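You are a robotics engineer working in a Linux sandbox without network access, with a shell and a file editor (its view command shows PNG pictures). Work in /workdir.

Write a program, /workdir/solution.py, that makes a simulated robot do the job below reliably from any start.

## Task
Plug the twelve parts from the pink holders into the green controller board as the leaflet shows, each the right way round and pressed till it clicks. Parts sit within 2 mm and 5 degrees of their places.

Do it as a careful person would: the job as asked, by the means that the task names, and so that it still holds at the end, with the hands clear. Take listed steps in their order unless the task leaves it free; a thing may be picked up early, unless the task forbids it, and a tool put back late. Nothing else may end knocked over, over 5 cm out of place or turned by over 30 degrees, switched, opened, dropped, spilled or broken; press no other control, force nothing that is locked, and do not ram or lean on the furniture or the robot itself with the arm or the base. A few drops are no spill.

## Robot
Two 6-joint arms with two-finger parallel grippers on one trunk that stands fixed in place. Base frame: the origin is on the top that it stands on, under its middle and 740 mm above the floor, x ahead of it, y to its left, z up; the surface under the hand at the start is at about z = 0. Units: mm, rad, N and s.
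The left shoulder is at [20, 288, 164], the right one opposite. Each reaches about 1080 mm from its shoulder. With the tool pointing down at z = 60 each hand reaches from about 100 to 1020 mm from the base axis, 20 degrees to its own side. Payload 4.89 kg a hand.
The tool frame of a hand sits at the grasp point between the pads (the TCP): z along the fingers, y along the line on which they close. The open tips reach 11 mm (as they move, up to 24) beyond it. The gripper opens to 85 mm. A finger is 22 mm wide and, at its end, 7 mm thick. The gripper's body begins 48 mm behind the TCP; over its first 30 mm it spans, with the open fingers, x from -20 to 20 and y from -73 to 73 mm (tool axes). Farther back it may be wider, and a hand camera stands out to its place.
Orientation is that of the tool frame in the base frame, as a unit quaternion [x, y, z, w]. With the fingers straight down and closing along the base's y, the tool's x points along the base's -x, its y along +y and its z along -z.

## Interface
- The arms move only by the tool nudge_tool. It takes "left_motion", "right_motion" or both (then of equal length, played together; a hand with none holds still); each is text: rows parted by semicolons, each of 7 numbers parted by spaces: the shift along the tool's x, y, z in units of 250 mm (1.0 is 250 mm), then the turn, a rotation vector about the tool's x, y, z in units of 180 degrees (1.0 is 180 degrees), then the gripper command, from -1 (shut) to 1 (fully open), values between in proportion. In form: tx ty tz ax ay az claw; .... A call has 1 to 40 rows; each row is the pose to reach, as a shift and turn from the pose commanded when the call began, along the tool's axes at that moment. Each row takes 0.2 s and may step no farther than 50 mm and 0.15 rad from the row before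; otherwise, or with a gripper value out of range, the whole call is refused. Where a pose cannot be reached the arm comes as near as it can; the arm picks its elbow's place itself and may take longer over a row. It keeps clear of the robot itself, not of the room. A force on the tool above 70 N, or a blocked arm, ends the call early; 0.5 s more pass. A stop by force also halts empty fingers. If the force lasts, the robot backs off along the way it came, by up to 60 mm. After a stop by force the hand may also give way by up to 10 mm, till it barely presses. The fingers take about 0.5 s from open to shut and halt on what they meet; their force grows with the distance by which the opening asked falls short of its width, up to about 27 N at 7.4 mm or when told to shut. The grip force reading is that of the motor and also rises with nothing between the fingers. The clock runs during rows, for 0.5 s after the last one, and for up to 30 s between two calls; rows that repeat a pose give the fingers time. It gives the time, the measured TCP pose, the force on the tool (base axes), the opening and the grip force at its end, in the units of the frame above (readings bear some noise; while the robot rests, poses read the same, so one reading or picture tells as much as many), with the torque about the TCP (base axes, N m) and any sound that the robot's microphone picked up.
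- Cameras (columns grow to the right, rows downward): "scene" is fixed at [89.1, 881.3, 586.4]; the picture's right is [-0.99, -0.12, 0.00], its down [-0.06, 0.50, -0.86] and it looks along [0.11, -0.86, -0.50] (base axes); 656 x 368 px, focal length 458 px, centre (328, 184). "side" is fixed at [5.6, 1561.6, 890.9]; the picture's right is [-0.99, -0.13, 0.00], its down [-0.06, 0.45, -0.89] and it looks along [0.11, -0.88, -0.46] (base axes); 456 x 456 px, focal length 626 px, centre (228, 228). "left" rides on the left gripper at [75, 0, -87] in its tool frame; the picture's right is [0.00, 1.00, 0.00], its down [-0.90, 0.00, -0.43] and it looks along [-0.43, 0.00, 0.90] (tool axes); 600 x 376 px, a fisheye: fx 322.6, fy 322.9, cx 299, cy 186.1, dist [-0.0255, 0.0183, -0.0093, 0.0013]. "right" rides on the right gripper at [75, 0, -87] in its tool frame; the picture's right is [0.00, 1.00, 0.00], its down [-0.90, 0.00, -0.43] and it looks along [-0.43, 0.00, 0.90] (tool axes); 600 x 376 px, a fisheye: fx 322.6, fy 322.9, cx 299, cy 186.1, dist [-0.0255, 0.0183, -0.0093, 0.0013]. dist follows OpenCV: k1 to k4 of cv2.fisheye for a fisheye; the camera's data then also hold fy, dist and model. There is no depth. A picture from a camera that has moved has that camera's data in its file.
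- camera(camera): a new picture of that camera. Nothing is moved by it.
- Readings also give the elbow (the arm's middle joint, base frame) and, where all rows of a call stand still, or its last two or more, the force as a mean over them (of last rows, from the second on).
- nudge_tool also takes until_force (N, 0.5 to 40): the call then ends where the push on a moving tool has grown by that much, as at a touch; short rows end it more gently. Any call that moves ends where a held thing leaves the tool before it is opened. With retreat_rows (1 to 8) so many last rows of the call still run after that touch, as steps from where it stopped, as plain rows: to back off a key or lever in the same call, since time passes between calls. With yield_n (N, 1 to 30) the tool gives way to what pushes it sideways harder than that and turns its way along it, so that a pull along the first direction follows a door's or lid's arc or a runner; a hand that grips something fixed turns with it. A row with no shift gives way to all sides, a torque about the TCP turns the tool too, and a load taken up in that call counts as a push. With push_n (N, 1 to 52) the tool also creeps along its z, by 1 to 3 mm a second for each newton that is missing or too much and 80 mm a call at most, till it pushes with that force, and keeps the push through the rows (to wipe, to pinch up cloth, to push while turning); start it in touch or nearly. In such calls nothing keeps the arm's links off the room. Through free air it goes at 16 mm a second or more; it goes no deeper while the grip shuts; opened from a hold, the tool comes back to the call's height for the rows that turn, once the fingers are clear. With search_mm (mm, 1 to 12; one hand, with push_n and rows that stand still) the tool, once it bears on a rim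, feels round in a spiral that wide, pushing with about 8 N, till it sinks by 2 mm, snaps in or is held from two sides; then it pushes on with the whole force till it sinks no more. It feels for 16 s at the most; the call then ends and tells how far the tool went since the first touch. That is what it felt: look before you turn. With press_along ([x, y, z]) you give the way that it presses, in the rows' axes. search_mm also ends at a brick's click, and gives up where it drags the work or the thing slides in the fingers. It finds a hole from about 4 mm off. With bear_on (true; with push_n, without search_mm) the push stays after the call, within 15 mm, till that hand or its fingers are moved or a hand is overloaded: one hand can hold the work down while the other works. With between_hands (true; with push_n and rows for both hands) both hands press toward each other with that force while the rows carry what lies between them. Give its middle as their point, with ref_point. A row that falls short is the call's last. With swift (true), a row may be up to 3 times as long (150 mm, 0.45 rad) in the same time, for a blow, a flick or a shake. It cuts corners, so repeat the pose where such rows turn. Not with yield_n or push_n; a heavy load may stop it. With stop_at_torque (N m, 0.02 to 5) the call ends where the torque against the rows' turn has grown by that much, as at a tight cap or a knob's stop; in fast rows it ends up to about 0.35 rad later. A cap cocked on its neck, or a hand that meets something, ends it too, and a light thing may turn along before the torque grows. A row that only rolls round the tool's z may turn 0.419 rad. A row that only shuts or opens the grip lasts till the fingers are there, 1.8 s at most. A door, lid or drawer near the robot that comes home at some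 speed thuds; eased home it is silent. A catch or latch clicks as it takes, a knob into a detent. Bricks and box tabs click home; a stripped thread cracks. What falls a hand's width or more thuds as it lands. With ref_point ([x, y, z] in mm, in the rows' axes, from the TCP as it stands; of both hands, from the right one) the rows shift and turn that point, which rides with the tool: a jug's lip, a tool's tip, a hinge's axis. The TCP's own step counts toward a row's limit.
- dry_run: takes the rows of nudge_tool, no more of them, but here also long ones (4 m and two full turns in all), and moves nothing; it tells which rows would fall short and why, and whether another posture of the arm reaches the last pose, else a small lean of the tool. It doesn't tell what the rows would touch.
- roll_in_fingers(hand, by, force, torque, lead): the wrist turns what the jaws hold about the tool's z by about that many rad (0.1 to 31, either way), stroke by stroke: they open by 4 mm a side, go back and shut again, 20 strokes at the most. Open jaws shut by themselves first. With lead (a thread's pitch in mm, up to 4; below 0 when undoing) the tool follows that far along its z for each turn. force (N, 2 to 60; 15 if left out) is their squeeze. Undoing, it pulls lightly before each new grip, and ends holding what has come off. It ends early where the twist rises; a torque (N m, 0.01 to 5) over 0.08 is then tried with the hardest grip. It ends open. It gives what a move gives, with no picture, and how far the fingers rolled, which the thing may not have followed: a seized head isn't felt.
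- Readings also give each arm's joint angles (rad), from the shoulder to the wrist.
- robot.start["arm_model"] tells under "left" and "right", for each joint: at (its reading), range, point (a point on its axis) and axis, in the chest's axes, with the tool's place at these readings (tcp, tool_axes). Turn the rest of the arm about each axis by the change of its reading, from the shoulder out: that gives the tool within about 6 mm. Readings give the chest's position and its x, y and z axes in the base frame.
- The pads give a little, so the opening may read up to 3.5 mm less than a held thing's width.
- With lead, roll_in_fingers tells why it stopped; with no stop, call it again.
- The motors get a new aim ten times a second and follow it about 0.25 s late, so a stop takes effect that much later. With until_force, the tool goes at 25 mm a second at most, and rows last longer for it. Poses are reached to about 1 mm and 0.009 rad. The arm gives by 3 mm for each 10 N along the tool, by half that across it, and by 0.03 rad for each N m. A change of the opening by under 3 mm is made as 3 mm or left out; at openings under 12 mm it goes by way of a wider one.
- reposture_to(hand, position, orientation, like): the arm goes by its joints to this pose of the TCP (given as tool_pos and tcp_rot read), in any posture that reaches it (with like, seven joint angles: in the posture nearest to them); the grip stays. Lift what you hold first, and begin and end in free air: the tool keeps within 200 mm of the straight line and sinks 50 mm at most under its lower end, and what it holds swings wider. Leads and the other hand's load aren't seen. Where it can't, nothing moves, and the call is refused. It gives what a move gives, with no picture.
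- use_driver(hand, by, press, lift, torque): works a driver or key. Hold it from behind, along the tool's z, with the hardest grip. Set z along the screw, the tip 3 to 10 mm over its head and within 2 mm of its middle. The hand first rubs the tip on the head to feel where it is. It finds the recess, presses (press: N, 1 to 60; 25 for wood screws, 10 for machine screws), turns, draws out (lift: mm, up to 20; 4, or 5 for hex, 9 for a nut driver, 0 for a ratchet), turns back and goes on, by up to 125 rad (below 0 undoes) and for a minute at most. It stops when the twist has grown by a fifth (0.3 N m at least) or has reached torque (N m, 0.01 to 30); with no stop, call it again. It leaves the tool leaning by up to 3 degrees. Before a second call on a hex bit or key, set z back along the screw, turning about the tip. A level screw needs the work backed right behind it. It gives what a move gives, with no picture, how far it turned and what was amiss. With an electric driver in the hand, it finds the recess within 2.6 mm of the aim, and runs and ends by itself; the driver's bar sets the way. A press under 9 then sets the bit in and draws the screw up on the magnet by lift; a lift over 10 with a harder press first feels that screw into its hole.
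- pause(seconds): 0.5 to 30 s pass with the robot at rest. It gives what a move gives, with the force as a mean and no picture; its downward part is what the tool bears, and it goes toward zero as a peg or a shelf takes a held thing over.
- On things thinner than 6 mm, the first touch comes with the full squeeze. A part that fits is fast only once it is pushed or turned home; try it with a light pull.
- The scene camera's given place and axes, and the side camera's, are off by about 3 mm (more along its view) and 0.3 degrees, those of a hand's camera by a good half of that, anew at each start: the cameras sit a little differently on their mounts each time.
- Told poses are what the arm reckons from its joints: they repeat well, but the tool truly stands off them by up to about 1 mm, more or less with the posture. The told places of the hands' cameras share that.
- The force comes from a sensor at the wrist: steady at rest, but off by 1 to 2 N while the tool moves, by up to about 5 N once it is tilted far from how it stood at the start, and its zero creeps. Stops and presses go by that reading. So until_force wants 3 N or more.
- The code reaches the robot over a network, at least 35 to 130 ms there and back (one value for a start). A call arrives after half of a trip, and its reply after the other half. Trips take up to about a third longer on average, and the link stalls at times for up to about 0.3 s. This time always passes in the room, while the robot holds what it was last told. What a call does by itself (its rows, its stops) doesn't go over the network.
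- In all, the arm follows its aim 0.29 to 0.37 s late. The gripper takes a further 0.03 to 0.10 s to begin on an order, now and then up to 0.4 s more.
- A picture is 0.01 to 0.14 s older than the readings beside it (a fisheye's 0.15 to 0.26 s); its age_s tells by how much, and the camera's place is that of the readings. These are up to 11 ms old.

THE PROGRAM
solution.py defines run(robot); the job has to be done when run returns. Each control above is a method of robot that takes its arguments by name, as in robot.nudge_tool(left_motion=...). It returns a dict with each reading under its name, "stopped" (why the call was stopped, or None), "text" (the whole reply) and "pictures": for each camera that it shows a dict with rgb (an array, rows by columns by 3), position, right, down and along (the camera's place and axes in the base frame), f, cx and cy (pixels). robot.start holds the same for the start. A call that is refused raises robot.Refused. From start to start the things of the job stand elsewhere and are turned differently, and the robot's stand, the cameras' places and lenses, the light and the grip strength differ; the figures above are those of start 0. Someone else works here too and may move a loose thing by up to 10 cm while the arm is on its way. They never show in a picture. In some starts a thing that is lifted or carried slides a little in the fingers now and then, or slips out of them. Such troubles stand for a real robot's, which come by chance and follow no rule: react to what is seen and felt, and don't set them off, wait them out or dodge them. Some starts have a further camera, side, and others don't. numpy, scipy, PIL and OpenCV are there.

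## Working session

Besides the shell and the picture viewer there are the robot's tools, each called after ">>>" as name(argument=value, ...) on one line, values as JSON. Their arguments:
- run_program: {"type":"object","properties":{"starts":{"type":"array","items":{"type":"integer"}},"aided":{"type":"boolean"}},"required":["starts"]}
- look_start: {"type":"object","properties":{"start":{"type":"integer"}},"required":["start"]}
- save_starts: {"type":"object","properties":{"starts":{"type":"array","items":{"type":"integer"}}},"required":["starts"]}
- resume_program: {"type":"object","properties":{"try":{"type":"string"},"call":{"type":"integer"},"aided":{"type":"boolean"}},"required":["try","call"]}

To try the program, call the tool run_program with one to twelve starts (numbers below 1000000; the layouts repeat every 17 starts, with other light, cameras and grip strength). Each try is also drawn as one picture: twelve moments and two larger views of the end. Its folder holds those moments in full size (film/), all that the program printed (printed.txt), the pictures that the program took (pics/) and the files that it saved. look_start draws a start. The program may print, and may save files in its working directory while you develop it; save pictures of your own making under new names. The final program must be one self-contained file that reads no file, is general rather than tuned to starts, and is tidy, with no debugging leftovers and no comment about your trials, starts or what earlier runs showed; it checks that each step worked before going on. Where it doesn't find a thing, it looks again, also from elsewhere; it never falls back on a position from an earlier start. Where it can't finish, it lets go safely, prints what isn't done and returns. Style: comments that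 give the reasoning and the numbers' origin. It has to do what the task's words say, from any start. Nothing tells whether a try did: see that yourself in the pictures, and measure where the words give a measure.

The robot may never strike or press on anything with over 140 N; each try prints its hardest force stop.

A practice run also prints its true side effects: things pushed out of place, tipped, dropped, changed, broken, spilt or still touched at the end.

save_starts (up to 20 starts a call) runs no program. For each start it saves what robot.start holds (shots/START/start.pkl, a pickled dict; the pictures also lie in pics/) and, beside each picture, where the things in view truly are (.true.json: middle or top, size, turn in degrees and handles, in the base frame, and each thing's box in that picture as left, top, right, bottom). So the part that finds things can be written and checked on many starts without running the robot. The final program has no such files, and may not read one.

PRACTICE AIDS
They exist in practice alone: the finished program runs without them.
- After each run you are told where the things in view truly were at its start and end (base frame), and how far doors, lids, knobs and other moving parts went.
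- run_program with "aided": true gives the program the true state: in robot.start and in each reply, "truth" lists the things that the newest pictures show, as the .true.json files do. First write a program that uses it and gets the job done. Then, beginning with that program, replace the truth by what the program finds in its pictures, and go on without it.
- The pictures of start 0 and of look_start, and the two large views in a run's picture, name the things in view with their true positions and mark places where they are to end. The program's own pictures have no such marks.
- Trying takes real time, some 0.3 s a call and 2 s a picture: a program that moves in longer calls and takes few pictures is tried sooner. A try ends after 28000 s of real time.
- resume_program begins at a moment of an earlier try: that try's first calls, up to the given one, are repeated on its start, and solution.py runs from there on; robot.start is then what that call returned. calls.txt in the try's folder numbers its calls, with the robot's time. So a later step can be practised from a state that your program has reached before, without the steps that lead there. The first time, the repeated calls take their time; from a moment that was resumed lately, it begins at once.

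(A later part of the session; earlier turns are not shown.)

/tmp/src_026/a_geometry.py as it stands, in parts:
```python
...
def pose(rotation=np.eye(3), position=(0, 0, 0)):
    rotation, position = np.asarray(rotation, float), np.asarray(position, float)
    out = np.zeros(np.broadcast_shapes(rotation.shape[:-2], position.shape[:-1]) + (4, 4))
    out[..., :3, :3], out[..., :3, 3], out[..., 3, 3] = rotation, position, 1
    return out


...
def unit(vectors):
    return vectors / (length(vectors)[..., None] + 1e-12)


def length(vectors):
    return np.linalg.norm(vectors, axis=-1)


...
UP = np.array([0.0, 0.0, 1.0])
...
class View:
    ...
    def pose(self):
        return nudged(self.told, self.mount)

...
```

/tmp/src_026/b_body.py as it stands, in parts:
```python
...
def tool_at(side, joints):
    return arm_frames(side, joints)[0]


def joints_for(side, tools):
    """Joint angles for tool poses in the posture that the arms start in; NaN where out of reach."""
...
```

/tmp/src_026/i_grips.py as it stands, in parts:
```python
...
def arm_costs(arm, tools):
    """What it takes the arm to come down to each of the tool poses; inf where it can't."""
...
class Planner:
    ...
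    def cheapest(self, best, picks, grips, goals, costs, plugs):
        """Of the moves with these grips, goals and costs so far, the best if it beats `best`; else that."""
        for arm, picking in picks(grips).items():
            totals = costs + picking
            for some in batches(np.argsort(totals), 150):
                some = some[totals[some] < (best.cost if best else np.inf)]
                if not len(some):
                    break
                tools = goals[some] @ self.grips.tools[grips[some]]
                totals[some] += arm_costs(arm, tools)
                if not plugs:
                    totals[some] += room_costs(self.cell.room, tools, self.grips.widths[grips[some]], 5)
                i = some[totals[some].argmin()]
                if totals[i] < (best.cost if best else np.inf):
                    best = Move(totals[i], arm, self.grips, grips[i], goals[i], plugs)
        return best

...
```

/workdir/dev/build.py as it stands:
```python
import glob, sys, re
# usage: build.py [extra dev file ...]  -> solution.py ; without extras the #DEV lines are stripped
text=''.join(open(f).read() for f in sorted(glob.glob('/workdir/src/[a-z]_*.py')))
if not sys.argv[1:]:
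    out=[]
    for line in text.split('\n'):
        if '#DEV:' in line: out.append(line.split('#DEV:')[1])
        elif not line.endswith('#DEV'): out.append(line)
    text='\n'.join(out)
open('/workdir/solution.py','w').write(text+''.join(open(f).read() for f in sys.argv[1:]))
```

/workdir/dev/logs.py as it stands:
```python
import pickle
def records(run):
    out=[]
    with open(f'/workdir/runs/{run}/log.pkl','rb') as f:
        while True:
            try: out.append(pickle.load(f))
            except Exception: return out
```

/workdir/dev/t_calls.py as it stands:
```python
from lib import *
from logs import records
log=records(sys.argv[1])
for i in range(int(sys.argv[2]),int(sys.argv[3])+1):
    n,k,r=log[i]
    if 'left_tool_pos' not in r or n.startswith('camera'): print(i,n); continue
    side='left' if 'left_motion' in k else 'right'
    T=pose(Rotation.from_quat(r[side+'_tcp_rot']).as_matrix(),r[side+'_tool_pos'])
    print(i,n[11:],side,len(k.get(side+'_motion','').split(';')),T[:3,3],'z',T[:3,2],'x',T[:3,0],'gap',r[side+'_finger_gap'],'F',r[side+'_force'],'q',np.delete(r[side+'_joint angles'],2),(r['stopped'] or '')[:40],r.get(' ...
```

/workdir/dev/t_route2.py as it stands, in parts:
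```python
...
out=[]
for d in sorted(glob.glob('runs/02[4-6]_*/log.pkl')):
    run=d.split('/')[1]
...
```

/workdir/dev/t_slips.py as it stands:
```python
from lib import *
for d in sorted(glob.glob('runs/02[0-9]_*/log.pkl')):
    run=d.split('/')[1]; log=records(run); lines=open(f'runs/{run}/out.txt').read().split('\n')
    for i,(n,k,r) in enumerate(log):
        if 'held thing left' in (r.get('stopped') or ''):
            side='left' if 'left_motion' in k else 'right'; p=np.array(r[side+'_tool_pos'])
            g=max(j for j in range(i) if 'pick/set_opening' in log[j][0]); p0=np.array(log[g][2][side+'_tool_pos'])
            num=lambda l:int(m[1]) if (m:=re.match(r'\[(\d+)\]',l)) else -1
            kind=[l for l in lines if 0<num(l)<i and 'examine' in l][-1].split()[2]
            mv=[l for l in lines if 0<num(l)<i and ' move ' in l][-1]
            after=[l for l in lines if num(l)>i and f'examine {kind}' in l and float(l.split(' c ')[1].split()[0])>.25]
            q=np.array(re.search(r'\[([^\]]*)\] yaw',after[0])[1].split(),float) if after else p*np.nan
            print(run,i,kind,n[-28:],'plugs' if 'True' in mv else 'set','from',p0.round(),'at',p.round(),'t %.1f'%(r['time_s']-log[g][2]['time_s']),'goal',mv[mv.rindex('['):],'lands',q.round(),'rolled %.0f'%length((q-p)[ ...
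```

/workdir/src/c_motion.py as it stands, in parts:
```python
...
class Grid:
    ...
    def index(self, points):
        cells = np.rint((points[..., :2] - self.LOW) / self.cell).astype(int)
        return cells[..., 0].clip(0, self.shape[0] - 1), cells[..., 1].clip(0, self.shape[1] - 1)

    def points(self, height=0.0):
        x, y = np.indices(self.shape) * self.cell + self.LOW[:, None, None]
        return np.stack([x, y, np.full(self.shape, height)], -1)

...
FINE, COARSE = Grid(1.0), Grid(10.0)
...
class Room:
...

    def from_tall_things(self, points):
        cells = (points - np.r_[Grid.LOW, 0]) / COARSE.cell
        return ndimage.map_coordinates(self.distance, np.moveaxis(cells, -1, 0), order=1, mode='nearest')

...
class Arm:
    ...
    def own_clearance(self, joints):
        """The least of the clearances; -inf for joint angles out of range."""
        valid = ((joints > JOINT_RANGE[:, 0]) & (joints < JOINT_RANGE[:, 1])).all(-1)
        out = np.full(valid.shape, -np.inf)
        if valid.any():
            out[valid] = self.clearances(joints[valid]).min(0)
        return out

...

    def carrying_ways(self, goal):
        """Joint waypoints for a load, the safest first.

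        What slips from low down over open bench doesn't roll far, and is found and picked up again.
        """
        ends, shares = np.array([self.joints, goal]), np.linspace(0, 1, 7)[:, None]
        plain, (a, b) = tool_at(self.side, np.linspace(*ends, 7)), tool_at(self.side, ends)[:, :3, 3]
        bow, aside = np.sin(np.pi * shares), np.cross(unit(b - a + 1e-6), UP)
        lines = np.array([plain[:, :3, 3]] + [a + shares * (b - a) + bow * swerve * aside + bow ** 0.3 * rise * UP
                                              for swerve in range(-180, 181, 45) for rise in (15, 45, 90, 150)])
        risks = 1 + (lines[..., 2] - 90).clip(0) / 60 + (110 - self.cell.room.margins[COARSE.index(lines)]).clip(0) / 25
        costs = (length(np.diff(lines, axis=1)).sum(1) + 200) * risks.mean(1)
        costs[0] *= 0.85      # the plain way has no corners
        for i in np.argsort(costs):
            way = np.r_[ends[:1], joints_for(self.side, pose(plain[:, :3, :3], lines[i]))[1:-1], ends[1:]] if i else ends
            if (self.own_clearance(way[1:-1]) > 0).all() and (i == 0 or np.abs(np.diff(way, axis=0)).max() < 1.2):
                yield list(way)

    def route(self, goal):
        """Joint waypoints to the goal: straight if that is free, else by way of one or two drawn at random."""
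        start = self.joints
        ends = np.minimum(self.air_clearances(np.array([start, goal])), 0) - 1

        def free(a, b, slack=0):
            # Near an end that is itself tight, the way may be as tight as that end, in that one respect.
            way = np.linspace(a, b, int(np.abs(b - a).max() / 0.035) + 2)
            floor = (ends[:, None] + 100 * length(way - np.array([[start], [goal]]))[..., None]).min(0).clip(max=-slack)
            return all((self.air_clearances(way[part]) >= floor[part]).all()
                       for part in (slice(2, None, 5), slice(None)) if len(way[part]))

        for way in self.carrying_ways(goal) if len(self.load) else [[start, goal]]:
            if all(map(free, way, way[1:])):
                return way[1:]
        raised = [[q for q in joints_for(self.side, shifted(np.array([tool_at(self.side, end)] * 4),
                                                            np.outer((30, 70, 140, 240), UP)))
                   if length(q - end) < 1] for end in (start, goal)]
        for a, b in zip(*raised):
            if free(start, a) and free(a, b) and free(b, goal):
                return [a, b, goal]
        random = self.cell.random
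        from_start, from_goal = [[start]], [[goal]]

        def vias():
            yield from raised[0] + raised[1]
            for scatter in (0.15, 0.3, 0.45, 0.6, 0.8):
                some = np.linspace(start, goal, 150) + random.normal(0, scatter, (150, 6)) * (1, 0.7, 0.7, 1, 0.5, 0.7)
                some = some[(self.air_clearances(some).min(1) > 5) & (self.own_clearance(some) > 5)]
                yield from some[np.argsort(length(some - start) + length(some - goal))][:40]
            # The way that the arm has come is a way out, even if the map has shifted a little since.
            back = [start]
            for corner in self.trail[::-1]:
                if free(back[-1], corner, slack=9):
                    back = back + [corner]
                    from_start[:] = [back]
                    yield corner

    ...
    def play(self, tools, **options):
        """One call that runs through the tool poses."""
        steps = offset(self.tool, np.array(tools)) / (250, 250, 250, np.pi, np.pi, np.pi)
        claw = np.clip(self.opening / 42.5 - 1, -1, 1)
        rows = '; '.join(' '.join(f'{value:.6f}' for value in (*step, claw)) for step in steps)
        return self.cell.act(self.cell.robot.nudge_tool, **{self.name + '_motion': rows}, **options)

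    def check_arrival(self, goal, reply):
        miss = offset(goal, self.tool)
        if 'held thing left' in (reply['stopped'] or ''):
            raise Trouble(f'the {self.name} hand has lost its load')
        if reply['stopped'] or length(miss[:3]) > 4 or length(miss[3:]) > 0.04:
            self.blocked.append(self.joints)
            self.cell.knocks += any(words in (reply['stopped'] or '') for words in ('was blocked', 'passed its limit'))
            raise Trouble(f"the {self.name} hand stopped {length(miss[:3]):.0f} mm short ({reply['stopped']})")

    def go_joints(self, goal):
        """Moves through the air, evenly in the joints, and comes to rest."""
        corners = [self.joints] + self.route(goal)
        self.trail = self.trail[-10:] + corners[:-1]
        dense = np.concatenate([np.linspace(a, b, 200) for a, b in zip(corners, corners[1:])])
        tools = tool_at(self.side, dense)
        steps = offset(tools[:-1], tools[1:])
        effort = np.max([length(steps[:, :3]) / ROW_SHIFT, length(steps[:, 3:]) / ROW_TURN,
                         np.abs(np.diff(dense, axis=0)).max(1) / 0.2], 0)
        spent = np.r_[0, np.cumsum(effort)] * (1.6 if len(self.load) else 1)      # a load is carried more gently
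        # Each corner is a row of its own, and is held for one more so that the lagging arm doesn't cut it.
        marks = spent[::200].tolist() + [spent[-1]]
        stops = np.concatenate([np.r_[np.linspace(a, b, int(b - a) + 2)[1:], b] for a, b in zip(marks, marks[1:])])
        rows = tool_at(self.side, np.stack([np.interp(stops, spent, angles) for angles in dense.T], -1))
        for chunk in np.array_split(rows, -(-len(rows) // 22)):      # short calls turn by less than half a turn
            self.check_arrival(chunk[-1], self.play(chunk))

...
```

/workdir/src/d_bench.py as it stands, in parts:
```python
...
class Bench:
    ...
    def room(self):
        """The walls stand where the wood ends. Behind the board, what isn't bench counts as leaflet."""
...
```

```bash
cd /workdir; python - <<'EOF'
def sub(f,old,new):
    s=open(f).read(); assert s.count(old)==1,(f,old,s.count(old)); open(f,'w').write(s.replace(old,new))
f='src/c_motion.py'
s=open(f).read()
old=s[s.index('    def carrying_ways(self, goal):'):s.index('    def route(self, goal):')]
sub(f,old,'''    def carrying_ways(self, goal):
        """Lists of joint waypoints for a load, the safest first: the plain way, and flat arcs to either side."""
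        ends, shares = np.array([self.joints, goal]), np.linspace(0, 1, 7)[:, None]
        plain, (a, b) = np.linspace(*ends, 7), tool_at(self.side, ends)[:, :3, 3]
        bow, aside = np.sin(np.pi * shares), np.cross(unit(b - a + 1e-6), UP)
        lines = np.array([tool_at(self.side, plain)[:, :3, 3]]
                         + [a + shares * (b - a) + bow * swerve * aside + bow ** 0.3 * rise * UP
                            for swerve in range(-180, 181, 45) for rise in (15, 45, 90, 150)])
        costs = (length(np.diff(lines, axis=1)).sum(1) + 200) * (1 + self.cell.room.risk_of_loss(lines).mean(1))
        costs[0] *= 0.85      # it has no corners
        # A slanting hand may have to straighten up on the way, to get its camera past the forearm.
        upright = plain.copy()
        upright[:, 3], upright[:, 4] = plain[:, 1] + plain[:, 2], np.pi / 2
        rotations = tool_at(self.side, np.array([plain, upright]))[..., :3, :3]
        for i in np.argsort(costs):
            if i == 0:
                yield ends
                continue
            for vias in joints_for(self.side, pose(rotations, lines[i]))[:, 1:-1]:
                way = np.insert(ends, 1, vias, 0)
                if (self.own_clearance(vias) > 0).all() and np.abs(np.diff(way, axis=0)).max() < 1.5:
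                    yield way

''')
sub(f,'''                return way[1:]
''','''                return list(way[1:])
''')
sub(f,'''                yield from some[np.argsort(length(some - start) + length(some - goal))][:40]
''','''                risks = self.cell.room.risk_of_loss(tool_at(self.side, some)[:, :3, 3]) * bool(len(self.load))
                yield from some[np.argsort(length(some - start) + length(some - goal) + 0.5 * risks)][:40]
''')
sub(f,'''    def from_tall_things(self, points):''','''    def risk_of_loss(self, points):
        """A part that slips from low down over open bench doesn't get far, and is found and picked up again."""
        return (points[..., 2] - 90).clip(0) / 60 + (110 - self.margins[COARSE.index(points)]).clip(0) / 25

    def from_tall_things(self, points):''')
sub(f,'''    def check_arrival(self, goal, reply):''','''    def check_arrival(self, goal, reply, slack=4.0):''')
sub(f,'''length(miss[:3]) > 4 or length(miss[3:]) > 0.04:''','''length(miss[:3]) > slack or length(miss[3:]) > slack / 100:''')
sub(f,'''            self.check_arrival(chunk[-1], self.play(chunk))''','''            self.check_arrival(chunk[-1], self.play(chunk), slack=8.0)      # long moves end up to 5 mm off''')
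f='src/i_grips.py'
sub(f,'''                totals[some] += arm_costs(arm, tools)
''','''                sources = self.part.pose @ self.grips.tools[grips[some]]
                # The shorter the carry and the less the wrist turns on it, the better.
                carry = np.nan_to_num(length(joints_for(arm.side, tools) - joints_for(arm.side, sources)))
                totals[some] += arm_costs(arm, tools) + 0.12 * carry
''')
EOF
sed -i "s#runs/02\[4-6\]_\*/log.pkl')#runs/02[4-6]_*/log.pkl')+glob.glob('runs/031_*/log.pkl')#" dev/t_route2.py; python dev/t_route2.py; ls dev
```

```text
[[   1.   36.    1.   72.   47.    0.    2.    1.   71.   47.   36.    0.]
 [   4.   52.    6.   73.   74.    0.    2.    5.   74.   73.   52.    0.]
 [  98.   64.  116.   90.  118.   41.    2.  104.   87.  118.   64.    1.]
 [ 241.  112.  256.   93.  251.   95.    2.  248.   93.  249.  104.    1.]
 [ 335.  151.  364.  103.  312.  122.    7.  346.  100.  305.  127.    2.]
 [ 441.  171.  564.  145.  363.  163.    7.  460.  103.  345.  163.    2.]
 [ 552.  184.  907.  238.  464.  176.    7.  588.  107.  460.  176.    2.]
 [ 722.  244. 1325.  617.  557.  244.    7.  785.  617.  556.  243.   19.]]
[  0   0 224   0   0   0   0 114]
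[[108. 201. 535. 133. 594. 617. 214. 104.   2. 592. 617. 214. 104.   1.]]
brief.sh
build.py
fake.py
lib.py
lint.py
logm.py
logs.py
mont.py
old_run.py
r_data.py
r_drop.py
r_dry.py
r_log.py
r_skew.py
r_survey.py
r_wrap.py
t1.py
t2.py
t3.py
t4.py
t5.py
t6.py
t7.py
t8.py
t_awk.py
t_awk2.py
t_awk3.py
t_board.py
t_board2.py
t_board3.py
t_calls.py
t_carry.py
t_cast.py
t_col.py
t_col2.py
t_conf.py
t_dim.py
t_disp.py
t_exam.py
t_exam2.py
t_find.py
t_fit.py
t_full.py
t_grips.py
t_head.py
t_head2.py
t_hit.py
t_hue.py
t_hue2.py
t_hue3.py
t_hue4.py
t_insp.py
t_keep.py
t_kin.py
t_kind.py
t_kind2.py
t_layouts.py
t_map.py
t_onboard.py
t_q.py
t_route.py
t_route2.py
t_see.py
t_short.py
t_slide.py
t_slips.py
t_top.py
t_trap.py
t_x.py
t_zone.py
truth.py
x_base.py
x_cam.py
x_kin.py
x_wiggle.py
```

```bash
cd /workdir; cat dev/t_layouts.py | head -50; head -30 dev/fake.py; time python dev/t_layouts.py 2>&1 | tail -30 | cut -c1-260
```

```text
from lib import *
for run in sys.argv[1:]:
    S=Session(run); sc=rebuilt(S); parts=[]
    for i in S.calls('map_bench/see/look')[:9]:
        for t in S.log[i][2].get('truth') or []:
            if t['name'] in NAMES and all(length(p.middle[:2]-t['centre'][:2])>5 for p in parts):
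                k=NAMES[t['name']]; sh=SHAPES[k]; R=turn('z',rad(t['yaw']))@turn('x',rad(t.get('tilt',0)))
                T=pose(R,np.array(t['centre'])-R@sh.middle); T[2,3]+=max(0,-place(T,sh.hull)[:,2].min()); p=Part(k,T,1); p.examined=True; parts.append(p)
    sc.loose=parts; out=[]
    for index,(kind,_,_) in enumerate(SOCKETS):
        seat=sc.seats(index)[0]; c=sorted([p for p in sc.loose if p.kind==kind],key=lambda p:length(p.middle-seat[:3,3]))
        if not c: continue
        p=c[0]; m=sc.planner(p,index).next_move()
        out.append(f"{kind[:3]}:{m.arm.name[0]}{m.cost:.0f}{'' if m.plugs else 'S' if m.is_skew else '*'}" if m else f'{kind}:NONE')
        sc.loose.remove(p); p.pose=seat; sc.plugged[index]=p
    print(run,*out)
exec(open('/workdir/solution.py').read())
np.set_printoptions(precision=2, suppress=True, linewidth=200)
class Fake:
    class Refused(Exception): pass
    def __init__(s,S):
        s.start=pickle.load(open(f'/workdir/shots/{S}/start.pkl','rb')); import truth; s.start['truth']=truth.things(S); s.r=dict(s.start); s.n=0
    def nudge_tool(s,**k):
        s.r=dict(s.r); s.n+=1
        for h,side in SIDES.items():
            if h+'_motion' in k:
                rows=np.array([r.split() for r in k[h+'_motion'].split(';')],float); assert len(rows)<=40
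                T0=pose(Rotation.from_quat(s.r[h+'_tcp_rot']).as_matrix(),s.r[h+'_tool_pos']); Tp=T0
                for r in rows:
                    T=nudged(T0,r[:6]*(250,250,250,np.pi,np.pi,np.pi)); d=offset(Tp,T); assert length(d[:3])<50 and length(d[3:])<.15,d; Tp=T
                s.r[h+'_tool_pos']=T[:3,3]; s.r[h+'_tcp_rot']=Rotation.from_matrix(T[:3,:3]).as_quat(); s.r[h+'_joint angles']=np.insert(joints_for(side,T),2,0)
                s.r[h+'_finger_gap']=(rows[-1,6]+1)*42.5; s.r['time_s']+=len(rows)*.2+.5
        return s.r
    def camera(s,camera): return {'pictures':s.start['pictures']}
if __name__=='__main__':
    import sys,os; os.chdir('/tmp')
    for S in sys.argv[1:]: run(Fake(S))
real	0m2.805s
user	0m3.917s
sys	0m0.172s
```

```bash
cd /workdir; time python dev/t_layouts.py $(ls runs | grep -E "^02[0-3]_" | tr '\n' ' ') 2>&1 | tail -30 | cut -c1-200; python dev/build.py && python dev/lint.py; cp solution.py /tmp/final_032.py; python dev/build.py dev/r_wrap.py
```

```text
020_start3 rad:r2 cpu:l2 dis:r2 buz:l2 til:r2 kno:r2 mot:r2 mot:l2 fus:l1 rel:r1 ter:r1 ter:r11*
020_start33 rad:l5 cpu:r4 dis:r2 buz:r16* til:l2 kno:l10* mot:r7 mot:l3 fus:r2 rel:r1 ter:l2 ter:l2
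020_start4 rad:r2 cpu:r2 dis:r2 buz:r2 til:r2 kno:r2 mot:l3 mot:l7* fus:r19* rel:r1 ter:r3 ter:l21*
020_start5 rad:r20* cpu:l3 dis:l3 buz:l9* til:l2 kno:l2 mot:l2 mot:l13* fus:r1 rel:r1 ter:r3 ter:l2
020_start6 rad:r2 cpu:l3 dis:r14 buz:r3 til:l2 kno:l2 mot:r2 mot:r2 fus:r1 rel:l1 ter:r1 ter:l4
020_start7 rad:r3 cpu:r2 dis:r6 buz:l16* til:l2 kno:l2 mot:r2 mot:l2 fus:l2 rel:l9* ter:r3 ter:r2
021_start10 rad:l19* cpu:l3 dis:r2 buz:l2 til:l2 kno:l2 mot:r2 mot:l3 fus:l1 rel:l2 ter:l10* ter:r2
021_start11 rad:r3 cpu:r2 dis:r2 buz:l3 til:r5 kno:l3 mot:r2 mot:l2 fus:r1 rel:l2 ter:r2 ter:l10*
021_start12 rad:r4 cpu:r2 dis:l2 buz:r16* til:r7* kno:r3 mot:l2 mot:r2 fus:l20* rel:l1 ter:l2 ter:l2
021_start4 rad:r2 cpu:r2 dis:r2 buz:r2 til:r2 kno:r2 mot:l3 mot:l7* fus:r19* rel:r1 ter:r3 ter:l21*
021_start8 rad:r3 cpu:r6 dis:l2 buz:l9* til:r2 kno:r2 mot:l3 mot:l2 fus:l4 rel:r2 ter:l2 ter:r20*
021_start9 rad:r4 cpu:l3 dis:r5 buz:l2 til:r2 kno:r3 mot:l5 mot:l2 fus:r1 rel:r8* ter:l4 ter:l2
022_start0 rad:r4 cpu:r2 dis:l4 buz:l7 til:r2 kno:r2 mot:l2 mot:r19* fus:l1 rel:l1 ter:l3 ter:l2
022_start13 rad:l2 cpu:r2 dis:l4 buz:r5 til:r2 kno:l2 mot:r2 mot:r7* fus:r1 rel:l1 ter:l1 ter:l2
022_start15 rad:r4 cpu:r3 dis:l2 buz:r2 til:l2 kno:l2 mot:l2 mot:l2 fus:l2 rel:l8* ter:l2 ter:l2
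022_start16 rad:l4 cpu:r4 dis:r2 buz:r16* til:l2 kno:l10* mot:r7 mot:l3 fus:r2 rel:r1 ter:l2 ter:l2
022_start33 rad:l5 cpu:r4 dis:r2 buz:r16* til:l2 kno:l10* mot:r7 mot:l3 fus:r2 rel:r1 ter:l2 ter:l2
022_start9 rad:r4 cpu:l3 dis:r5 buz:l2 til:r2 kno:r3 mot:l5 mot:l2 fus:r1 rel:r9* ter:l4 ter:l2
023_start12 rad:r4 cpu:r2 dis:l2 buz:r16* til:l23* kno:r3 mot:l2 mot:r2 fus:l20* rel:l1 ter:l2 ter:l2
023_start13 rad:l2 cpu:r2 dis:l4 buz:r5 til:r2 kno:l2 mot:r2 mot:r6 fus:r1 rel:l1 ter:l1 ter:l2
023_start2 rad:r20* cpu:l3 dis:r2 buz:r16* til:l6* kno:r2 mot:l4 mot:r2 fus:l11 rel:r2 ter:r9* ter:r20*
023_start33 rad:l5 cpu:r4 dis:r2 buz:r16* til:l2 kno:l10* mot:r7 mot:l3 fus:r2 rel:r1 ter:l2 ter:l2
023_start4 rad:r2 cpu:r2 dis:r2 buz:r2 til:r2 kno:r2 mot:l3 mot:l7* fus:r19* rel:r1 ter:r3 ter:l21*
023_start9 rad:r4 cpu:l3 dis:r5 buz:l2 til:r2 kno:r3 mot:l5 mot:l2 fus:r1 rel:r9* ter:l4 ter:l2
real	2m8.503s
user	2m17.430s
sys	0m1.989s
```

>>> run_program(starts=[410,412,413,415,416,418,420,424])

```text
start 410: the program ran to its end; ended at 1169 s after 490 calls; force stops 0; side effects: none; picture: runs/032_start410/film.png
truly, at the start (base frame, mm): radio card middle [328.0, -335.0, 10.0], turned -91.0 degrees; processor module middle [105.0, -196.0, 8.0], turned 177.0 degrees; display module middle [176.0, -867.0, 10.0], turned 88.0 degrees; buzzer middle [97.0, -783.0, 12.0], turned -173.0 degrees; motor driver middle [177.0, -282.0, 12.0], turned 1.0 degrees; tilt sensor middle [57.0, -272.0, 8.0], turned 92.0 degrees; speed knob middle [190.0, -615.0, 9.0], turned -111.0 degrees; motor driver middle [388.0, -857.0, 12.0], turned 80.0 degrees; terminal block middle [172.0, -495.0, 11.0], turned 61.0 degrees; fuse middle [490.0, -327.0, 13.0], turned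 -68.0 degrees; relay middle [250.0, -713.0, 24.0], turned 131.0 degrees; terminal block middle [339.0, -635.0, 12.0], turned -100.0 degrees; roller middle [378.0, -20.0, 22.0], turned 0.0 degrees; roller middle [378.0, 40.0, 22.0], turned 0.0 degrees; roller middle [332.0, -20.0, 22.0], turned 0.0 degrees; roller middle [332.0, 40.0, 22.0], turned 0.0 degrees
truly, at the end (base frame, mm): radio card middle [363.0, -403.0, 23.0], turned -90.0 degrees; processor module middle [363.0, -461.0, 22.0], turned -90.0 degrees; display module middle [363.0, -519.0, 24.0], turned -90.0 degrees; buzzer middle [363.0, -577.0, 24.0], turned -89.0 degrees; motor driver middle [313.0, -403.0, 26.0], turned -90.0 degrees; tilt sensor middle [313.0, -461.0, 22.0], turned -90.0 degrees; speed knob middle [313.0, -519.0, 29.0], turned -92.0 degrees; motor driver middle [313.0, -577.0, 26.0], turned -90.0 degrees; terminal block middle [263.0, -403.0, 24.0], turned -90.0 degrees; fuse middle [263.0, -461.0, 27.0], turned -90.0 degrees; relay middle [263.0, -519.0, 28.0], turned -89.0 degrees; terminal block middle [263.0, -577.0, 24.0], turned -90.0 degrees

start 412: the program ran to its end; ended at 1097 s after 482 calls; force stops 0; side effects: none; picture: runs/032_start412/film.png
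truly, at the start (base frame, mm): radio card middle [192.0, 146.0, 10.0], turned -26.0 degrees; processor module middle [434.0, 101.0, 8.0], turned 137.0 degrees; display module middle [402.0, -286.0, 10.0], turned 180.0 degrees; buzzer middle [147.0, -151.0, 10.0], turned 45.0 degrees; motor driver middle [159.0, 25.0, 12.0], turned 138.0 degrees; tilt sensor middle [259.0, 290.0, 8.0], turned -45.0 degrees; speed knob middle [75.0, -128.0, 9.0], turned -108.0 degrees; motor driver middle [237.0, -463.0, 12.0], turned 38.0 degrees; terminal block middle [408.0, -113.0, 11.0], turned 132.0 degrees; fuse middle [340.0, 272.0, 5.0], turned 1.0 degrees; relay middle [182.0, -30.0, 14.0], turned 45.0 degrees; terminal block middle [174.0, -365.0, 11.0], turned -37.0 degrees; controller leaflet middle [571.0, -189.0, 133.0], turned -99.0 degrees; roller middle [378.0, 380.0, 22.0], turned 0.0 degrees; roller middle [378.0, 440.0, 22.0], turned 0.0 degrees; roller middle [332.0, 380.0, 22.0], turned 0.0 degrees
truly, at the end (base frame, mm): radio card middle [363.0, -3.0, 23.0], turned -91.0 degrees; processor module middle [363.0, -61.0, 22.0], turned -90.0 degrees; display module middle [363.0, -119.0, 24.0], turned -90.0 degrees; buzzer middle [363.0, -177.0, 24.0], turned -90.0 degrees; motor driver middle [313.0, -3.0, 26.0], turned -90.0 degrees; tilt sensor middle [313.0, -61.0, 22.0], turned -90.0 degrees; speed knob middle [313.0, -119.0, 29.0], turned -88.0 degrees; motor driver middle [313.0, -177.0, 26.0], turned -90.0 degrees; terminal block middle [263.0, -3.0, 24.0], turned -90.0 degrees; fuse middle [263.0, -61.0, 27.0], turned -90.0 degrees; relay middle [263.0, -119.0, 28.0], turned -91.0 degrees; terminal block middle [263.0, -177.0, 24.0], turned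 -90.0 degrees

start 413: the program ran to its end; ended at 1080 s after 485 calls; force stops 0; side effects: none; picture: runs/032_start413/film.png
truly, at the start (base frame, mm): radio card middle [259.0, 400.0, 10.0], turned -93.0 degrees; processor module middle [148.0, 58.0, 8.0], turned 104.0 degrees; display module middle [408.0, -152.0, 10.0], turned -38.0 degrees; buzzer middle [400.0, -198.0, 12.0], turned -29.0 degrees; motor driver middle [358.0, 297.0, 12.0], turned -63.0 degrees; tilt sensor middle [392.0, 205.0, 8.0], turned -43.0 degrees; speed knob middle [344.0, -368.0, 9.0], turned -30.0 degrees; motor driver middle [383.0, -274.0, 11.0], turned -32.0 degrees; terminal block middle [182.0, 312.0, 21.0], turned 20.0 degrees; fuse middle [300.0, 348.0, 23.0], turned -147.0 degrees; relay middle [429.0, 70.0, 14.0], turned -169.0 degrees; controller leaflet middle [584.0, 32.0, 133.0], turned -97.0 degrees; module holder middle [291.0, -233.0, 8.0], turned -92.0 degrees; roller middle [378.0, 480.0, 22.0], turned 0.0 degrees; roller middle [332.0, 480.0, 22.0], turned 0.0 degrees; roller middle [378.0, 540.0, 22.0], turned 0.0 degrees
truly, at the end (base frame, mm): radio card middle [363.0, 97.0, 23.0], turned -90.0 degrees; processor module middle [363.0, 39.0, 22.0], turned -90.0 degrees; display module middle [363.0, -19.0, 24.0], turned -90.0 degrees; buzzer middle [363.0, -77.0, 24.0], turned -89.0 degrees; motor driver middle [313.0, 97.0, 26.0], turned -90.0 degrees; tilt sensor middle [313.0, 39.0, 22.0], turned -90.0 degrees; speed knob middle [313.0, -19.0, 29.0], turned -90.0 degrees; motor driver middle [313.0, -77.0, 26.0], turned -90.0 degrees; terminal block middle [263.0, 97.0, 24.0], turned -91.0 degrees; fuse middle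 [263.0, 39.0, 27.0], turned -89.0 degrees; relay middle [263.0, -19.0, 28.0], turned -90.0 degrees; terminal block middle [263.0, -77.0, 24.0], turned -90.0 degrees

start 415: the program ran to its end; ended at 861 s after 377 calls; force stops 0; side effects: none; picture: runs/032_start415/film.png
truly, at the start (base frame, mm): radio card middle [240.0, 298.0, 10.0], turned -130.0 degrees; processor module middle [188.0, -101.0, 8.0], turned -7.0 degrees; display module middle [349.0, -241.0, 13.0], turned 177.0 degrees; buzzer middle [197.0, -240.0, 12.0], turned -112.0 degrees; motor driver middle [152.0, 216.0, 12.0], turned -163.0 degrees; tilt sensor middle [401.0, 66.0, 8.0], turned 58.0 degrees; speed knob middle [436.0, -61.0, 9.0], turned -54.0 degrees; motor driver middle [425.0, -268.0, 12.0], turned -71.0 degrees; terminal block middle [171.0, 291.0, 11.0], turned -161.0 degrees; fuse middle [401.0, 136.0, 13.0], turned -75.0 degrees; relay middle [397.0, -425.0, 9.0], turned -121.0 degrees; terminal block middle [305.0, -480.0, 11.0], turned -26.0 degrees; controller leaflet middle [581.0, -22.0, 133.0], turned -87.0 degrees; roller middle [378.0, 380.0, 22.0], turned 0.0 degrees; roller middle [332.0, 380.0, 22.0], turned 0.0 degrees; roller middle [378.0, 440.0, 22.0], turned 0.0 degrees
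truly, at the end (base frame, mm): radio card middle [363.0, -3.0, 23.0], turned -90.0 degrees; processor module middle [363.0, -61.0, 22.0], turned -90.0 degrees; display module middle [363.0, -119.0, 24.0], turned -90.0 degrees; buzzer middle [363.0, -177.0, 24.0], turned -90.0 degrees; motor driver middle [313.0, -3.0, 26.0], turned -89.0 degrees; tilt sensor middle [313.0, -61.0, 22.0], turned -90.0 degrees; speed knob middle [313.0, -119.0, 29.0], turned -89.0 degrees; motor driver middle [313.0, -177.0, 26.0], turned -90.0 degrees; terminal block middle [263.0, -3.0, 24.0], turned -90.0 degrees; fuse middle [263.0, -61.0, 27.0], turned -90.0 degrees; relay middle [263.0, -119.0, 28.0], turned -89.0 degrees; terminal block middle [263.0, -177.0, 24.0], turned -90.0 degrees

start 416: the program ran to its end; ended at 1123 s after 483 calls; force stops 0; side effects: none; picture: runs/032_start416/film.png
truly, at the start (base frame, mm): radio card middle [289.0, 99.0, 12.0], turned -171.0 degrees; processor module middle [168.0, 342.0, 8.0], turned -37.0 degrees; display module middle [378.0, -346.0, 10.0], turned -60.0 degrees; buzzer middle [144.0, -120.0, 12.0], turned -34.0 degrees; motor driver middle [47.0, 114.0, 12.0], turned 62.0 degrees; tilt sensor middle [57.0, 210.0, 8.0], turned 26.0 degrees; speed knob middle [365.0, -13.0, 9.0], turned -176.0 degrees; motor driver middle [243.0, -231.0, 22.0], turned -43.0 degrees; terminal block middle [123.0, 102.0, 11.0], turned 152.0 degrees; fuse middle [134.0, -38.0, 13.0], turned -149.0 degrees; relay middle [319.0, -437.0, 14.0], turned 51.0 degrees; terminal block middle [321.0, -203.0, 8.0], turned 23.0 degrees; controller leaflet middle [516.0, -85.0, 133.0], turned -88.0 degrees
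truly, at the end (base frame, mm): radio card middle [313.0, 47.0, 23.0], turned -90.0 degrees; processor module middle [313.0, -11.0, 22.0], turned -90.0 degrees; display module middle [313.0, -69.0, 24.0], turned -90.0 degrees; buzzer middle [313.0, -127.0, 24.0], turned -90.0 degrees; motor driver middle [263.0, 47.0, 26.0], turned -90.0 degrees; tilt sensor middle [263.0, -11.0, 22.0], turned -90.0 degrees; speed knob middle [263.0, -69.0, 29.0], turned -91.0 degrees; motor driver middle [263.0, -127.0, 26.0], turned -90.0 degrees; terminal block middle [213.0, 47.0, 24.0], turned -90.0 degrees; fuse middle [213.0, -11.0, 27.0], turned -89.0 degrees; relay middle [213.0, -69.0, 28.0], turned -90.0 degrees; terminal block middle [213.0, -127.0, 24.0], turned -90.0 degrees

start 418: the program ran to its end; ended at 1000 s after 420 calls; force stops 0; side effects: none; picture: runs/032_start418/film.png
truly, at the start (base frame, mm): radio card middle [368.0, 169.0, 10.0], turned 75.0 degrees; processor module middle [98.0, 96.0, 8.0], turned 150.0 degrees; display module middle [435.0, -242.0, 10.0], turned -58.0 degrees; buzzer middle [185.0, -119.0, 10.0], turned -91.0 degrees; motor driver middle [230.0, 183.0, 22.0], turned -43.0 degrees; tilt sensor middle [163.0, 20.0, 8.0], turned -149.0 degrees; speed knob middle [145.0, -264.0, 9.0], turned -175.0 degrees; motor driver middle [200.0, -276.0, 12.0], turned -166.0 degrees; terminal block middle [164.0, -52.0, 11.0], turned 13.0 degrees; fuse middle [383.0, 307.0, 13.0], turned 173.0 degrees; relay middle [433.0, -148.0, 14.0], turned 36.0 degrees; terminal block middle [195.0, 41.0, 8.0], turned -101.0 degrees; controller leaflet middle [532.0, 118.0, 133.0], turned -96.0 degrees; module holder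 middle [288.0, 264.0, 8.0], turned -95.0 degrees; roller middle [378.0, 480.0, 22.0], turned 0.0 degrees; roller middle [332.0, 480.0, 22.0], turned 0.0 degrees
truly, at the end (base frame, mm): radio card middle [363.0, 97.0, 23.0], turned -91.0 degrees; processor module middle [363.0, 39.0, 22.0], turned -90.0 degrees; display module middle [363.0, -19.0, 24.0], turned -89.0 degrees; buzzer middle [363.0, -77.0, 24.0], turned -90.0 degrees; motor driver middle [313.0, 97.0, 26.0], turned -90.0 degrees; tilt sensor middle [313.0, 39.0, 22.0], turned -91.0 degrees; speed knob middle [313.0, -19.0, 29.0], turned -90.0 degrees; motor driver middle [313.0, -77.0, 26.0], turned -90.0 degrees; terminal block middle [263.0, 97.0, 24.0], turned -90.0 degrees; fuse middle [263.0, 39.0, 27.0], turned 90.0 degrees; relay middle [263.0, -19.0, 28.0], turned -90.0 degrees; terminal block middle [263.0, -77.0, 24.0], turned -89.0 degrees

start 420: the program ran to its end; ended at 890 s after 394 calls; force stops 0; side effects: none; picture: runs/032_start420/film.png
truly, at the start (base frame, mm): radio card middle [143.0, 290.0, 10.0], turned -122.0 degrees; processor module middle [392.0, 361.0, 8.0], turned -158.0 degrees; display module middle [179.0, -70.0, 10.0], turned -176.0 degrees; buzzer middle [194.0, -2.0, 12.0], turned -73.0 degrees; motor driver middle [382.0, 195.0, 12.0], turned 3.0 degrees; tilt sensor middle [171.0, 374.0, 8.0], turned 90.0 degrees; speed knob middle [285.0, -201.0, 19.0], turned -175.0 degrees; motor driver middle [428.0, -215.0, 12.0], turned -126.0 degrees; terminal block middle [427.0, 109.0, 11.0], turned 41.0 degrees; fuse middle [201.0, 92.0, 5.0], turned -34.0 degrees; relay middle [275.0, -282.0, 24.0], turned 179.0 degrees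; terminal block middle [146.0, -264.0, 11.0], turned 139.0 degrees; controller leaflet middle [586.0, 83.0, 133.0], turned -85.0 degrees; roller middle [378.0, 480.0, 22.0], turned 0.0 degrees; module holder middle [295.0, 260.0, 8.0], turned -90.0 degrees; roller middle [332.0, 480.0, 22.0], turned 0.0 degrees
truly, at the end (base frame, mm): radio card middle [363.0, 97.0, 23.0], turned -91.0 degrees; processor module middle [363.0, 39.0, 22.0], turned -90.0 degrees; display module middle [363.0, -19.0, 24.0], turned -90.0 degrees; buzzer middle [363.0, -77.0, 24.0], turned -89.0 degrees; motor driver middle [313.0, 97.0, 26.0], turned -90.0 degrees; tilt sensor middle [313.0, 39.0, 22.0], turned -91.0 degrees; speed knob middle [313.0, -19.0, 29.0], turned -90.0 degrees; motor driver middle [313.0, -77.0, 26.0], turned -90.0 degrees; terminal block middle [263.0, 97.0, 24.0], turned -90.0 degrees; fuse middle [263.0, 39.0, 27.0], turned 91.0 degrees; relay middle [263.0, -19.0, 28.0], turned -90.0 degrees; terminal block middle [263.0, -77.0, 24.0], turned -90.0 degrees

start 424: the program ran to its end; ended at 823 s after 376 calls; force stops 0; side effects: none; picture: runs/032_start424/film.png
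truly, at the start (base frame, mm): radio card middle [413.0, -63.0, 10.0], turned 69.0 degrees; processor module middle [319.0, 106.0, 12.0], turned 178.0 degrees; display module middle [180.0, -3.0, 10.0], turned -12.0 degrees; buzzer middle [439.0, -277.0, 12.0], turned 109.0 degrees; motor driver middle [169.0, 307.0, 12.0], turned -92.0 degrees; tilt sensor middle [413.0, 220.0, 8.0], turned 23.0 degrees; speed knob middle [427.0, -121.0, 11.0], turned -93.0 degrees; motor driver middle [279.0, -352.0, 22.0], turned -91.0 degrees; terminal block middle [250.0, 131.0, 21.0], turned 32.0 degrees; fuse middle [265.0, 345.0, 13.0], turned 147.0 degrees; relay middle [167.0, -129.0, 14.0], turned 40.0 degrees; terminal block middle [140.0, -190.0, 11.0], turned 94.0 degrees; controller leaflet middle [563.0, -5.0, 133.0], turned -94.0 degrees; module holder middle [302.0, 205.0, 8.0], turned -94.0 degrees; roller middle [378.0, 430.0, 22.0], turned 0.0 degrees
truly, at the end (base frame, mm): radio card middle [363.0, 47.0, 23.0], turned -90.0 degrees; processor module middle [363.0, -11.0, 22.0], turned -89.0 degrees; display module middle [363.0, -69.0, 24.0], turned -90.0 degrees; buzzer middle [363.0, -127.0, 24.0], turned -91.0 degrees; motor driver middle [313.0, 47.0, 26.0], turned -90.0 degrees; tilt sensor middle [313.0, -11.0, 22.0], turned -90.0 degrees; speed knob middle [313.0, -69.0, 29.0], turned -89.0 degrees; motor driver middle [313.0, -127.0, 26.0], turned -90.0 degrees; terminal block middle [263.0, 47.0, 24.0], turned -90.0 degrees; fuse middle [263.0, -11.0, 27.0], turned 90.0 degrees; relay middle [263.0, -69.0, 28.0], turned -90.0 degrees; terminal block middle [263.0, -127.0, 24.0], turned -90.0 degrees
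```

```bash
cd /workdir; grep -E "TROUBLE|shove|SKEW|RENAMED|see:|real |HEARD|recover again| press " runs/032_*/out.txt | cut -c1-170; python dev/t_carry.py 032 2>/dev/null | tail -12; python dev/t_slips.py | grep ^03 | cut -c1-200; sed -i "s#runs/02\[0-9\]_#runs/0[23][0-9]_#" dev/t_slips.py;  python dev/t_slips.py | grep ^03 | cut -c1-200; grep -h inspect runs/03*/out.txt | awk '{print $5,$3,$4}' | sort -n | head -5
```

```text
runs/032_start410/out.txt:[490] real 1139 cpu 92 MB 441
runs/032_start412/out.txt:[86] TROUBLE the right hand has lost its load
runs/032_start412/out.txt:[234] TROUBLE the left hand has lost its load
runs/032_start412/out.txt:[482] real 1089 cpu 84 MB 421
runs/032_start413/out.txt:[54] TROUBLE the fingers stand 0 mm apart, which is not the radio
runs/032_start413/out.txt:[339] TROUBLE the right hand has lost its load
runs/032_start413/out.txt:[485] real 1172 cpu 117 MB 446
runs/032_start415/out.txt:[344]    press [ 1.03  0.41 -0.77] [-6.8 -7.9 35.4] snap
runs/032_start415/out.txt:[377] real 913 cpu 77 MB 428
runs/032_start416/out.txt:[376] TROUBLE the right hand has lost its load
runs/032_start416/out.txt:[424] TROUBLE the left hand has lost its load
runs/032_start416/out.txt:[483] real 1172 cpu 114 MB 443
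runs/032_start418/out.txt:[303] TROUBLE the right hand has lost its load
runs/032_start418/out.txt:[387] TROUBLE something lies where the terminal was to go
runs/032_start418/out.txt:[420] real 1027 cpu 83 MB 399
runs/032_start420/out.txt:[394] real 910 cpu 70 MB 445
runs/032_start424/out.txt:[376] real 850 cpu 72 MB 447
plug 1 0
[nan nan nan nan nan nan nan nan]
plug 0 135
[[  3.   4.  71. 213.  46.  29.  29.   1.]
 [ 84.  87.  87. 265. 144.  60.  60.   3.]
 [227. 244.  92. 398. 263. 111. 116.   6.]
 [322. 338. 100. 455. 313. 137. 153.   8.]
 [413. 428. 103. 487. 394. 163. 174.   9.]
 [482. 512. 106. 503. 453. 196. 213.  12.]
 [749. 849. 112. 517. 486. 248. 248.  15.]]
[]
031_start116 292 motor carry/come_over/go/go_joints set from [ 238. -480.   28.] at [ 469. -528.   73.] t 9.4 goal [ 474. -536.    0.] lands [ 466. -536.   12.] rolled 9 
031_start116 338 fuse carry/come_over/go/go_joints plugs from [388. 237.  35.] at [385. 168.  87.] t 4.9 goal [263. -62.  13.] lands [387. 184.  13.] rolled 16 
031_start302 95 display carry/come_over/go/go_joints plugs from [ 248. -349.   44.] at [ 284. -267.   93.] t 4.6 goal [313. -70.  14.] lands [ 374. -269.   13.] rolled 90 
031_start302 120 display carry/come_over/go/go_joints set from [ 374. -269.   34.] at [ 497. -355.   72.] t 6.1 goal [ 495. -353.   13.] lands [ 474. -346.   13.] rolled 26 
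031_start302 330 relay carry/come_over/go/go_joints plugs from [ 151. -175.   37.] at [ 157. -166.   84.] t 3.2 goal [213. -70.  14.] lands [ 153. -170.   14.] rolled 6 
031_start302 376 terminal carry/come_over/go/go_joints plugs from [ 71. 128.  34.] at [132.  86.  91.] t 3.2 goal [213.  46.  14.] lands [ 379. -318.   11.] rolled 473 
031_start306 301 relay carry/come_over/go/go_joints plugs from [ 131. -202.   47.] at [202. -64.  98.] t 4.1 goal [212. -20.  13.] lands [ 240. -196.    8.] rolled 137 
032_start412 84 cpu e_tool:pick/lift/reach/slide plugs from [507. 113.  32.] at [507. 113.  77.] t 1.8 goal [362. -61.  14.] lands [506. 113.   9.] rolled 1 
032_start412 233 motor carry/come_over/go/go_joints set from [ 243. -459.   30.] at [ 295. -221.   89.] t 5.0 goal [498. 192.   0.] lands [ 386. -255.   11.] rolled 97 
032_start413 338 motor carry/come_over/go/go_joints plugs from [ 471. -339.   33.] at [314. -78.  92.] t 7.2 goal [313. -78.  13.] lands [294. -37.  21.] rolled 46 
032_start416 375 terminal carry/come_over/go/go_joints set from [ 428. -447.   28.] at [ 426. -445.   71.] t 6.2 goal [ 434. -460.    0.] lands [ 465. -530.    8.] rolled 94 
032_start416 423 terminal carry/come_over/go/go_joints set from [398. 230.  26.] at [403. 236.  78.] t 3.2 goal [466. 292.   0.] lands [415. 271.   8.] rolled 38 
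032_start418 302 terminal carry/come_over/go/go_joints set from [182.  43.  28.] at [ 443. -333.   71.] t 11.0 goal [ 450. -356.    0.] lands [166. -53.  11.] rolled 394 
0.36 terminal n1
0.40 terminal n1
0.41 motor n2
0.42 terminal n1
0.45 motor n3
```

```bash
cd /workdir; awk -F'[][]' '$2>=38 && $2<=80' runs/032_start413/out.txt | cut -c1-170; echo; awk -F'[][]' '$2>=368 && $2<=418' runs/032_start418/out.txt | cut -c1-170; grep -H "inspect terminal n1 0.3" runs/03*/out.txt; python dev/t_calls.py 032_start413 46 56 | cut -c1-200
```

```text
[42]    examine radio n2 [258.7 399.2  10. ] yaw -33 z 0.00 c 0.30 lead 0.64
[44]    examine radio n3 [258.8 399.1  10. ] yaw -103 z 0.00 c 0.42 lead 0.38
[44]    move right cost 18.3 plugs False width 32.0 play 5.0 lean 105 tilt 15 goal tilt 15 [466. 338.  10.]
[49]    hover 0.42 [ 0.   -1.01 -0.65  0.38  0.    0.  ]
[51]    down [ 0.45  0.35 -0.28  0.   -0.01 -0.  ] None
[52]    gap 0.0 of 32.0 force [0.1 0.9 0.6] 19.9
[52]    recover from: the fingers stand 0 mm apart, which is not the radio
[54] TROUBLE the fingers stand 0 mm apart, which is not the radio
[60]    examine radio n2 [247.7 391.   14.1] yaw -108 z -0.98 c 0.02 lead 0.00
[69]    found radio [333. 418.   9.] 0.37 in 3
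[74]    examine radio n2 [332.5 417.1  10. ] yaw -99 z 0.00 c 0.44 lead 0.32
[76]    examine radio n3 [332.5 417.2  10. ] yaw -106 z 0.00 c 0.49 lead 0.27
[76]    move left cost 17.6 plugs False width 32.0 play 5.0 lean 105 tilt 15 goal tilt 15 [466. 338.  10.]
[79]    hover 0.42 [-0.    0.29 -0.06 -0.01 -0.   -0.  ]

[369]    hover 0.55 [ 0.16 -0.   -1.03 -0.   -1.6   0.  ]
[371]    down [-0.38 -0.09  0.52 -0.   -0.   -0.01] None
[372]    gap 23.9 of 24.0 force [-1.1  1.   0.5] 26.7
[377]    held 0.37 slid 0.0 [ 1.66 -0.89 -0.  ] [-0.   1.5  0. ]
[378]    set down [ 0.1 -0.4 16.2] [ 3.2  1.5 -1.3]
[378]    recover from: something lies where the terminal was to go
[382]    held 0.41 slid 13.9 [-18.66   0.01  12.84] [ 0.  -4.5  0. ]
[384]    set down [ 0.4 -0.2 -5.6] [ 2.8  0.3 -0.1]
[387] TROUBLE something lies where the terminal was to go
[393]    examine terminal n2 [ 409.4 -295.8   10.9] yaw 89 z 1.00 c 0.44 lead 0.15
[393]    move right cost 1.6 plugs True width 15.0 play 5.0 lean 0 tilt 0 goal tilt 0 [264. -77.  13.]
[396]    hover 0.57 [ 1.12 -0.43 -0.   -0.    0.   -0.94]
[398]    down [-0.5  -0.35 -0.51  0.    0.    0.  ] None
[399]    gap 15.3 of 15.0 force [-0.6  0.7  0.3] 27.0
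[405]    held 0.31 slid 0.0 [-0.37 -1.83  0.  ] [-0.   0.6 -0. ]
[405]    board 0.40 [ 0.18  0.01 -0.    0.    0.    0.  ]
[406]    aim [0.08 0.04 8.97]
[407]    push [0.38 0.24 0.27] [0.5 0.4 2. ] snap [[-0.4, -0.3, -1.0]]  it sank and bears again, or is held from two sides; the com
[418]    inspect radio n3 0.67 [ 0.77 -0.5   1.06  0.    0.   -0.06]
[418]    inspect cpu n2 0.89 [ 0.15  0.41  0.8   0.    0.   -0.18]
[418]    inspect display n3 0.65 [-0.68 -0.44 -0.13  0.    0.    0.62]
[418]    inspect buzzer n2 0.67 [-1.03  0.16 -1.3   0.    0.   -4.29]
[418]    inspect tilt n3 0.79 [-0.51 -0.06 -0.23  0.    0.   -0.35]
[418]    inspect knob n3 0.72 [-0.68 -0.15 -0.61  0.    0.   -2.66]
[418]    inspect motor n3 0.46 [-0.46 -0.14 -0.45  0.    0.   -0.42]
[418]    inspect motor n3 0.62 [-0.57  0.27 -0.35  0.    0.    0.97]
[418]    inspect fuse n3 0.49 [ 0.36 -0.29 -0.41  0.    0.    0.95]
[418]    inspect relay n3 0.53 [ 0.99 -0.38 -1.15  0.    0.    0.76]
[418]    inspect terminal n3 0.51 [-0.3   0.41 -0.27  0.    0.    1.91]
[418]    inspect terminal n3 0.50 [-0.77 -0.1  -1.7   0.    0.    0.68]
runs/032_start416/out.txt:[481]    inspect terminal n1 0.36 [-1.16 -0.22 -0.03  0.    0.   -1.81]
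46 pick/come_over/make_way/go_joints left 17 [214.2 286.3 617.1] z [-0.  0. -1.] x [-1.    0.01  0.  ] gap 85.3 F [0.6, 0.1, -0.2] q [ 0.   -0.45  1.1   0.65  1.57 -0.  ]  
47 pick/come_over/go/go_joints right 14 [476.1 106.7 387.8] z [ 0.07  0.13 -0.99] x [-0.57  0.82  0.07] gap 45.1 F [0.6, 0.9, 0.1] q [0.68 0.32 1.14 1.59 1.51 1.66]  
48 pick/come_over/go/go_joints right 13 [259.  397.4  73.6] z [ 0.02  0.26 -0.96] x [0.05 0.96 0.26] gap 45.1 F [0.1, 0.9, 0.0] q [1.15 0.84 1.18 2.26 1.48 2.78]  
49 camera:fill_socket/work_on/work/pick/last_look/look
50 work/pick/reach/slide right 2 [258.  394.6  57.6] z [ 0.01  0.26 -0.97] x [0.04 0.96 0.26] gap 42.1 F [0.7, 0.6, 0.0] q [1.14 0.85 1.19 2.29 1.47 2.77]  
51 work_on/work/pick/slide right 3 [257.9 395.9  27.9] z [ 0.01  0.25 -0.97] x [0.04 0.97 0.25] gap 42.1 F [0.7, 0.6, 0.4] q [1.15 0.89 1.2  2.33 1.48 2.77]  
52 work_on/work/pick/set_opening right 3 [258.1 395.9  27.9] z [ 0.01  0.25 -0.97] x [0.04 0.97 0.25] gap 0.0 F [0.1, 0.9, 0.6] q [1.15 0.89 1.2  2.33 1.48 2.77]  
53 work/recover/let_go/set_opening right 3 [258.1 395.9  27.9] z [ 0.01  0.25 -0.97] x [0.04 0.97 0.25] gap 42.4 F [0.2, 0.8, 0.5] q [1.15 0.89 1.2  2.33 1.48 2.77]  
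54 recover/let_go/reach/slide right 6 [257.6 396.5  72.9] z [ 0.01  0.25 -0.97] x [0.04 0.97 0.25] gap 42.4 F [0.4, 0.5, -0.1] q [1.15 0.84 1.17 2.24 1.48 2.77]  
55 examine/see/set_opening right 3 [257.6 396.4  72.7] z [ 0.01  0.25 -0.97] x [0.04 0.97 0.25] gap 85.3 F [0.3, 0.6, -0.1] q [1.15 0.84 1.17 2.25 1.48 2.77]  
56 examine/see/go/go_joints right 3 [257.4 334.8  68.1] z [ 0.  0. -1.] x [0.01 1.   0.  ] gap 85.3 F [0.2, 0.7, -0.3] q [1.14 0.8  1.16 1.97 1.57 2.72]  
```

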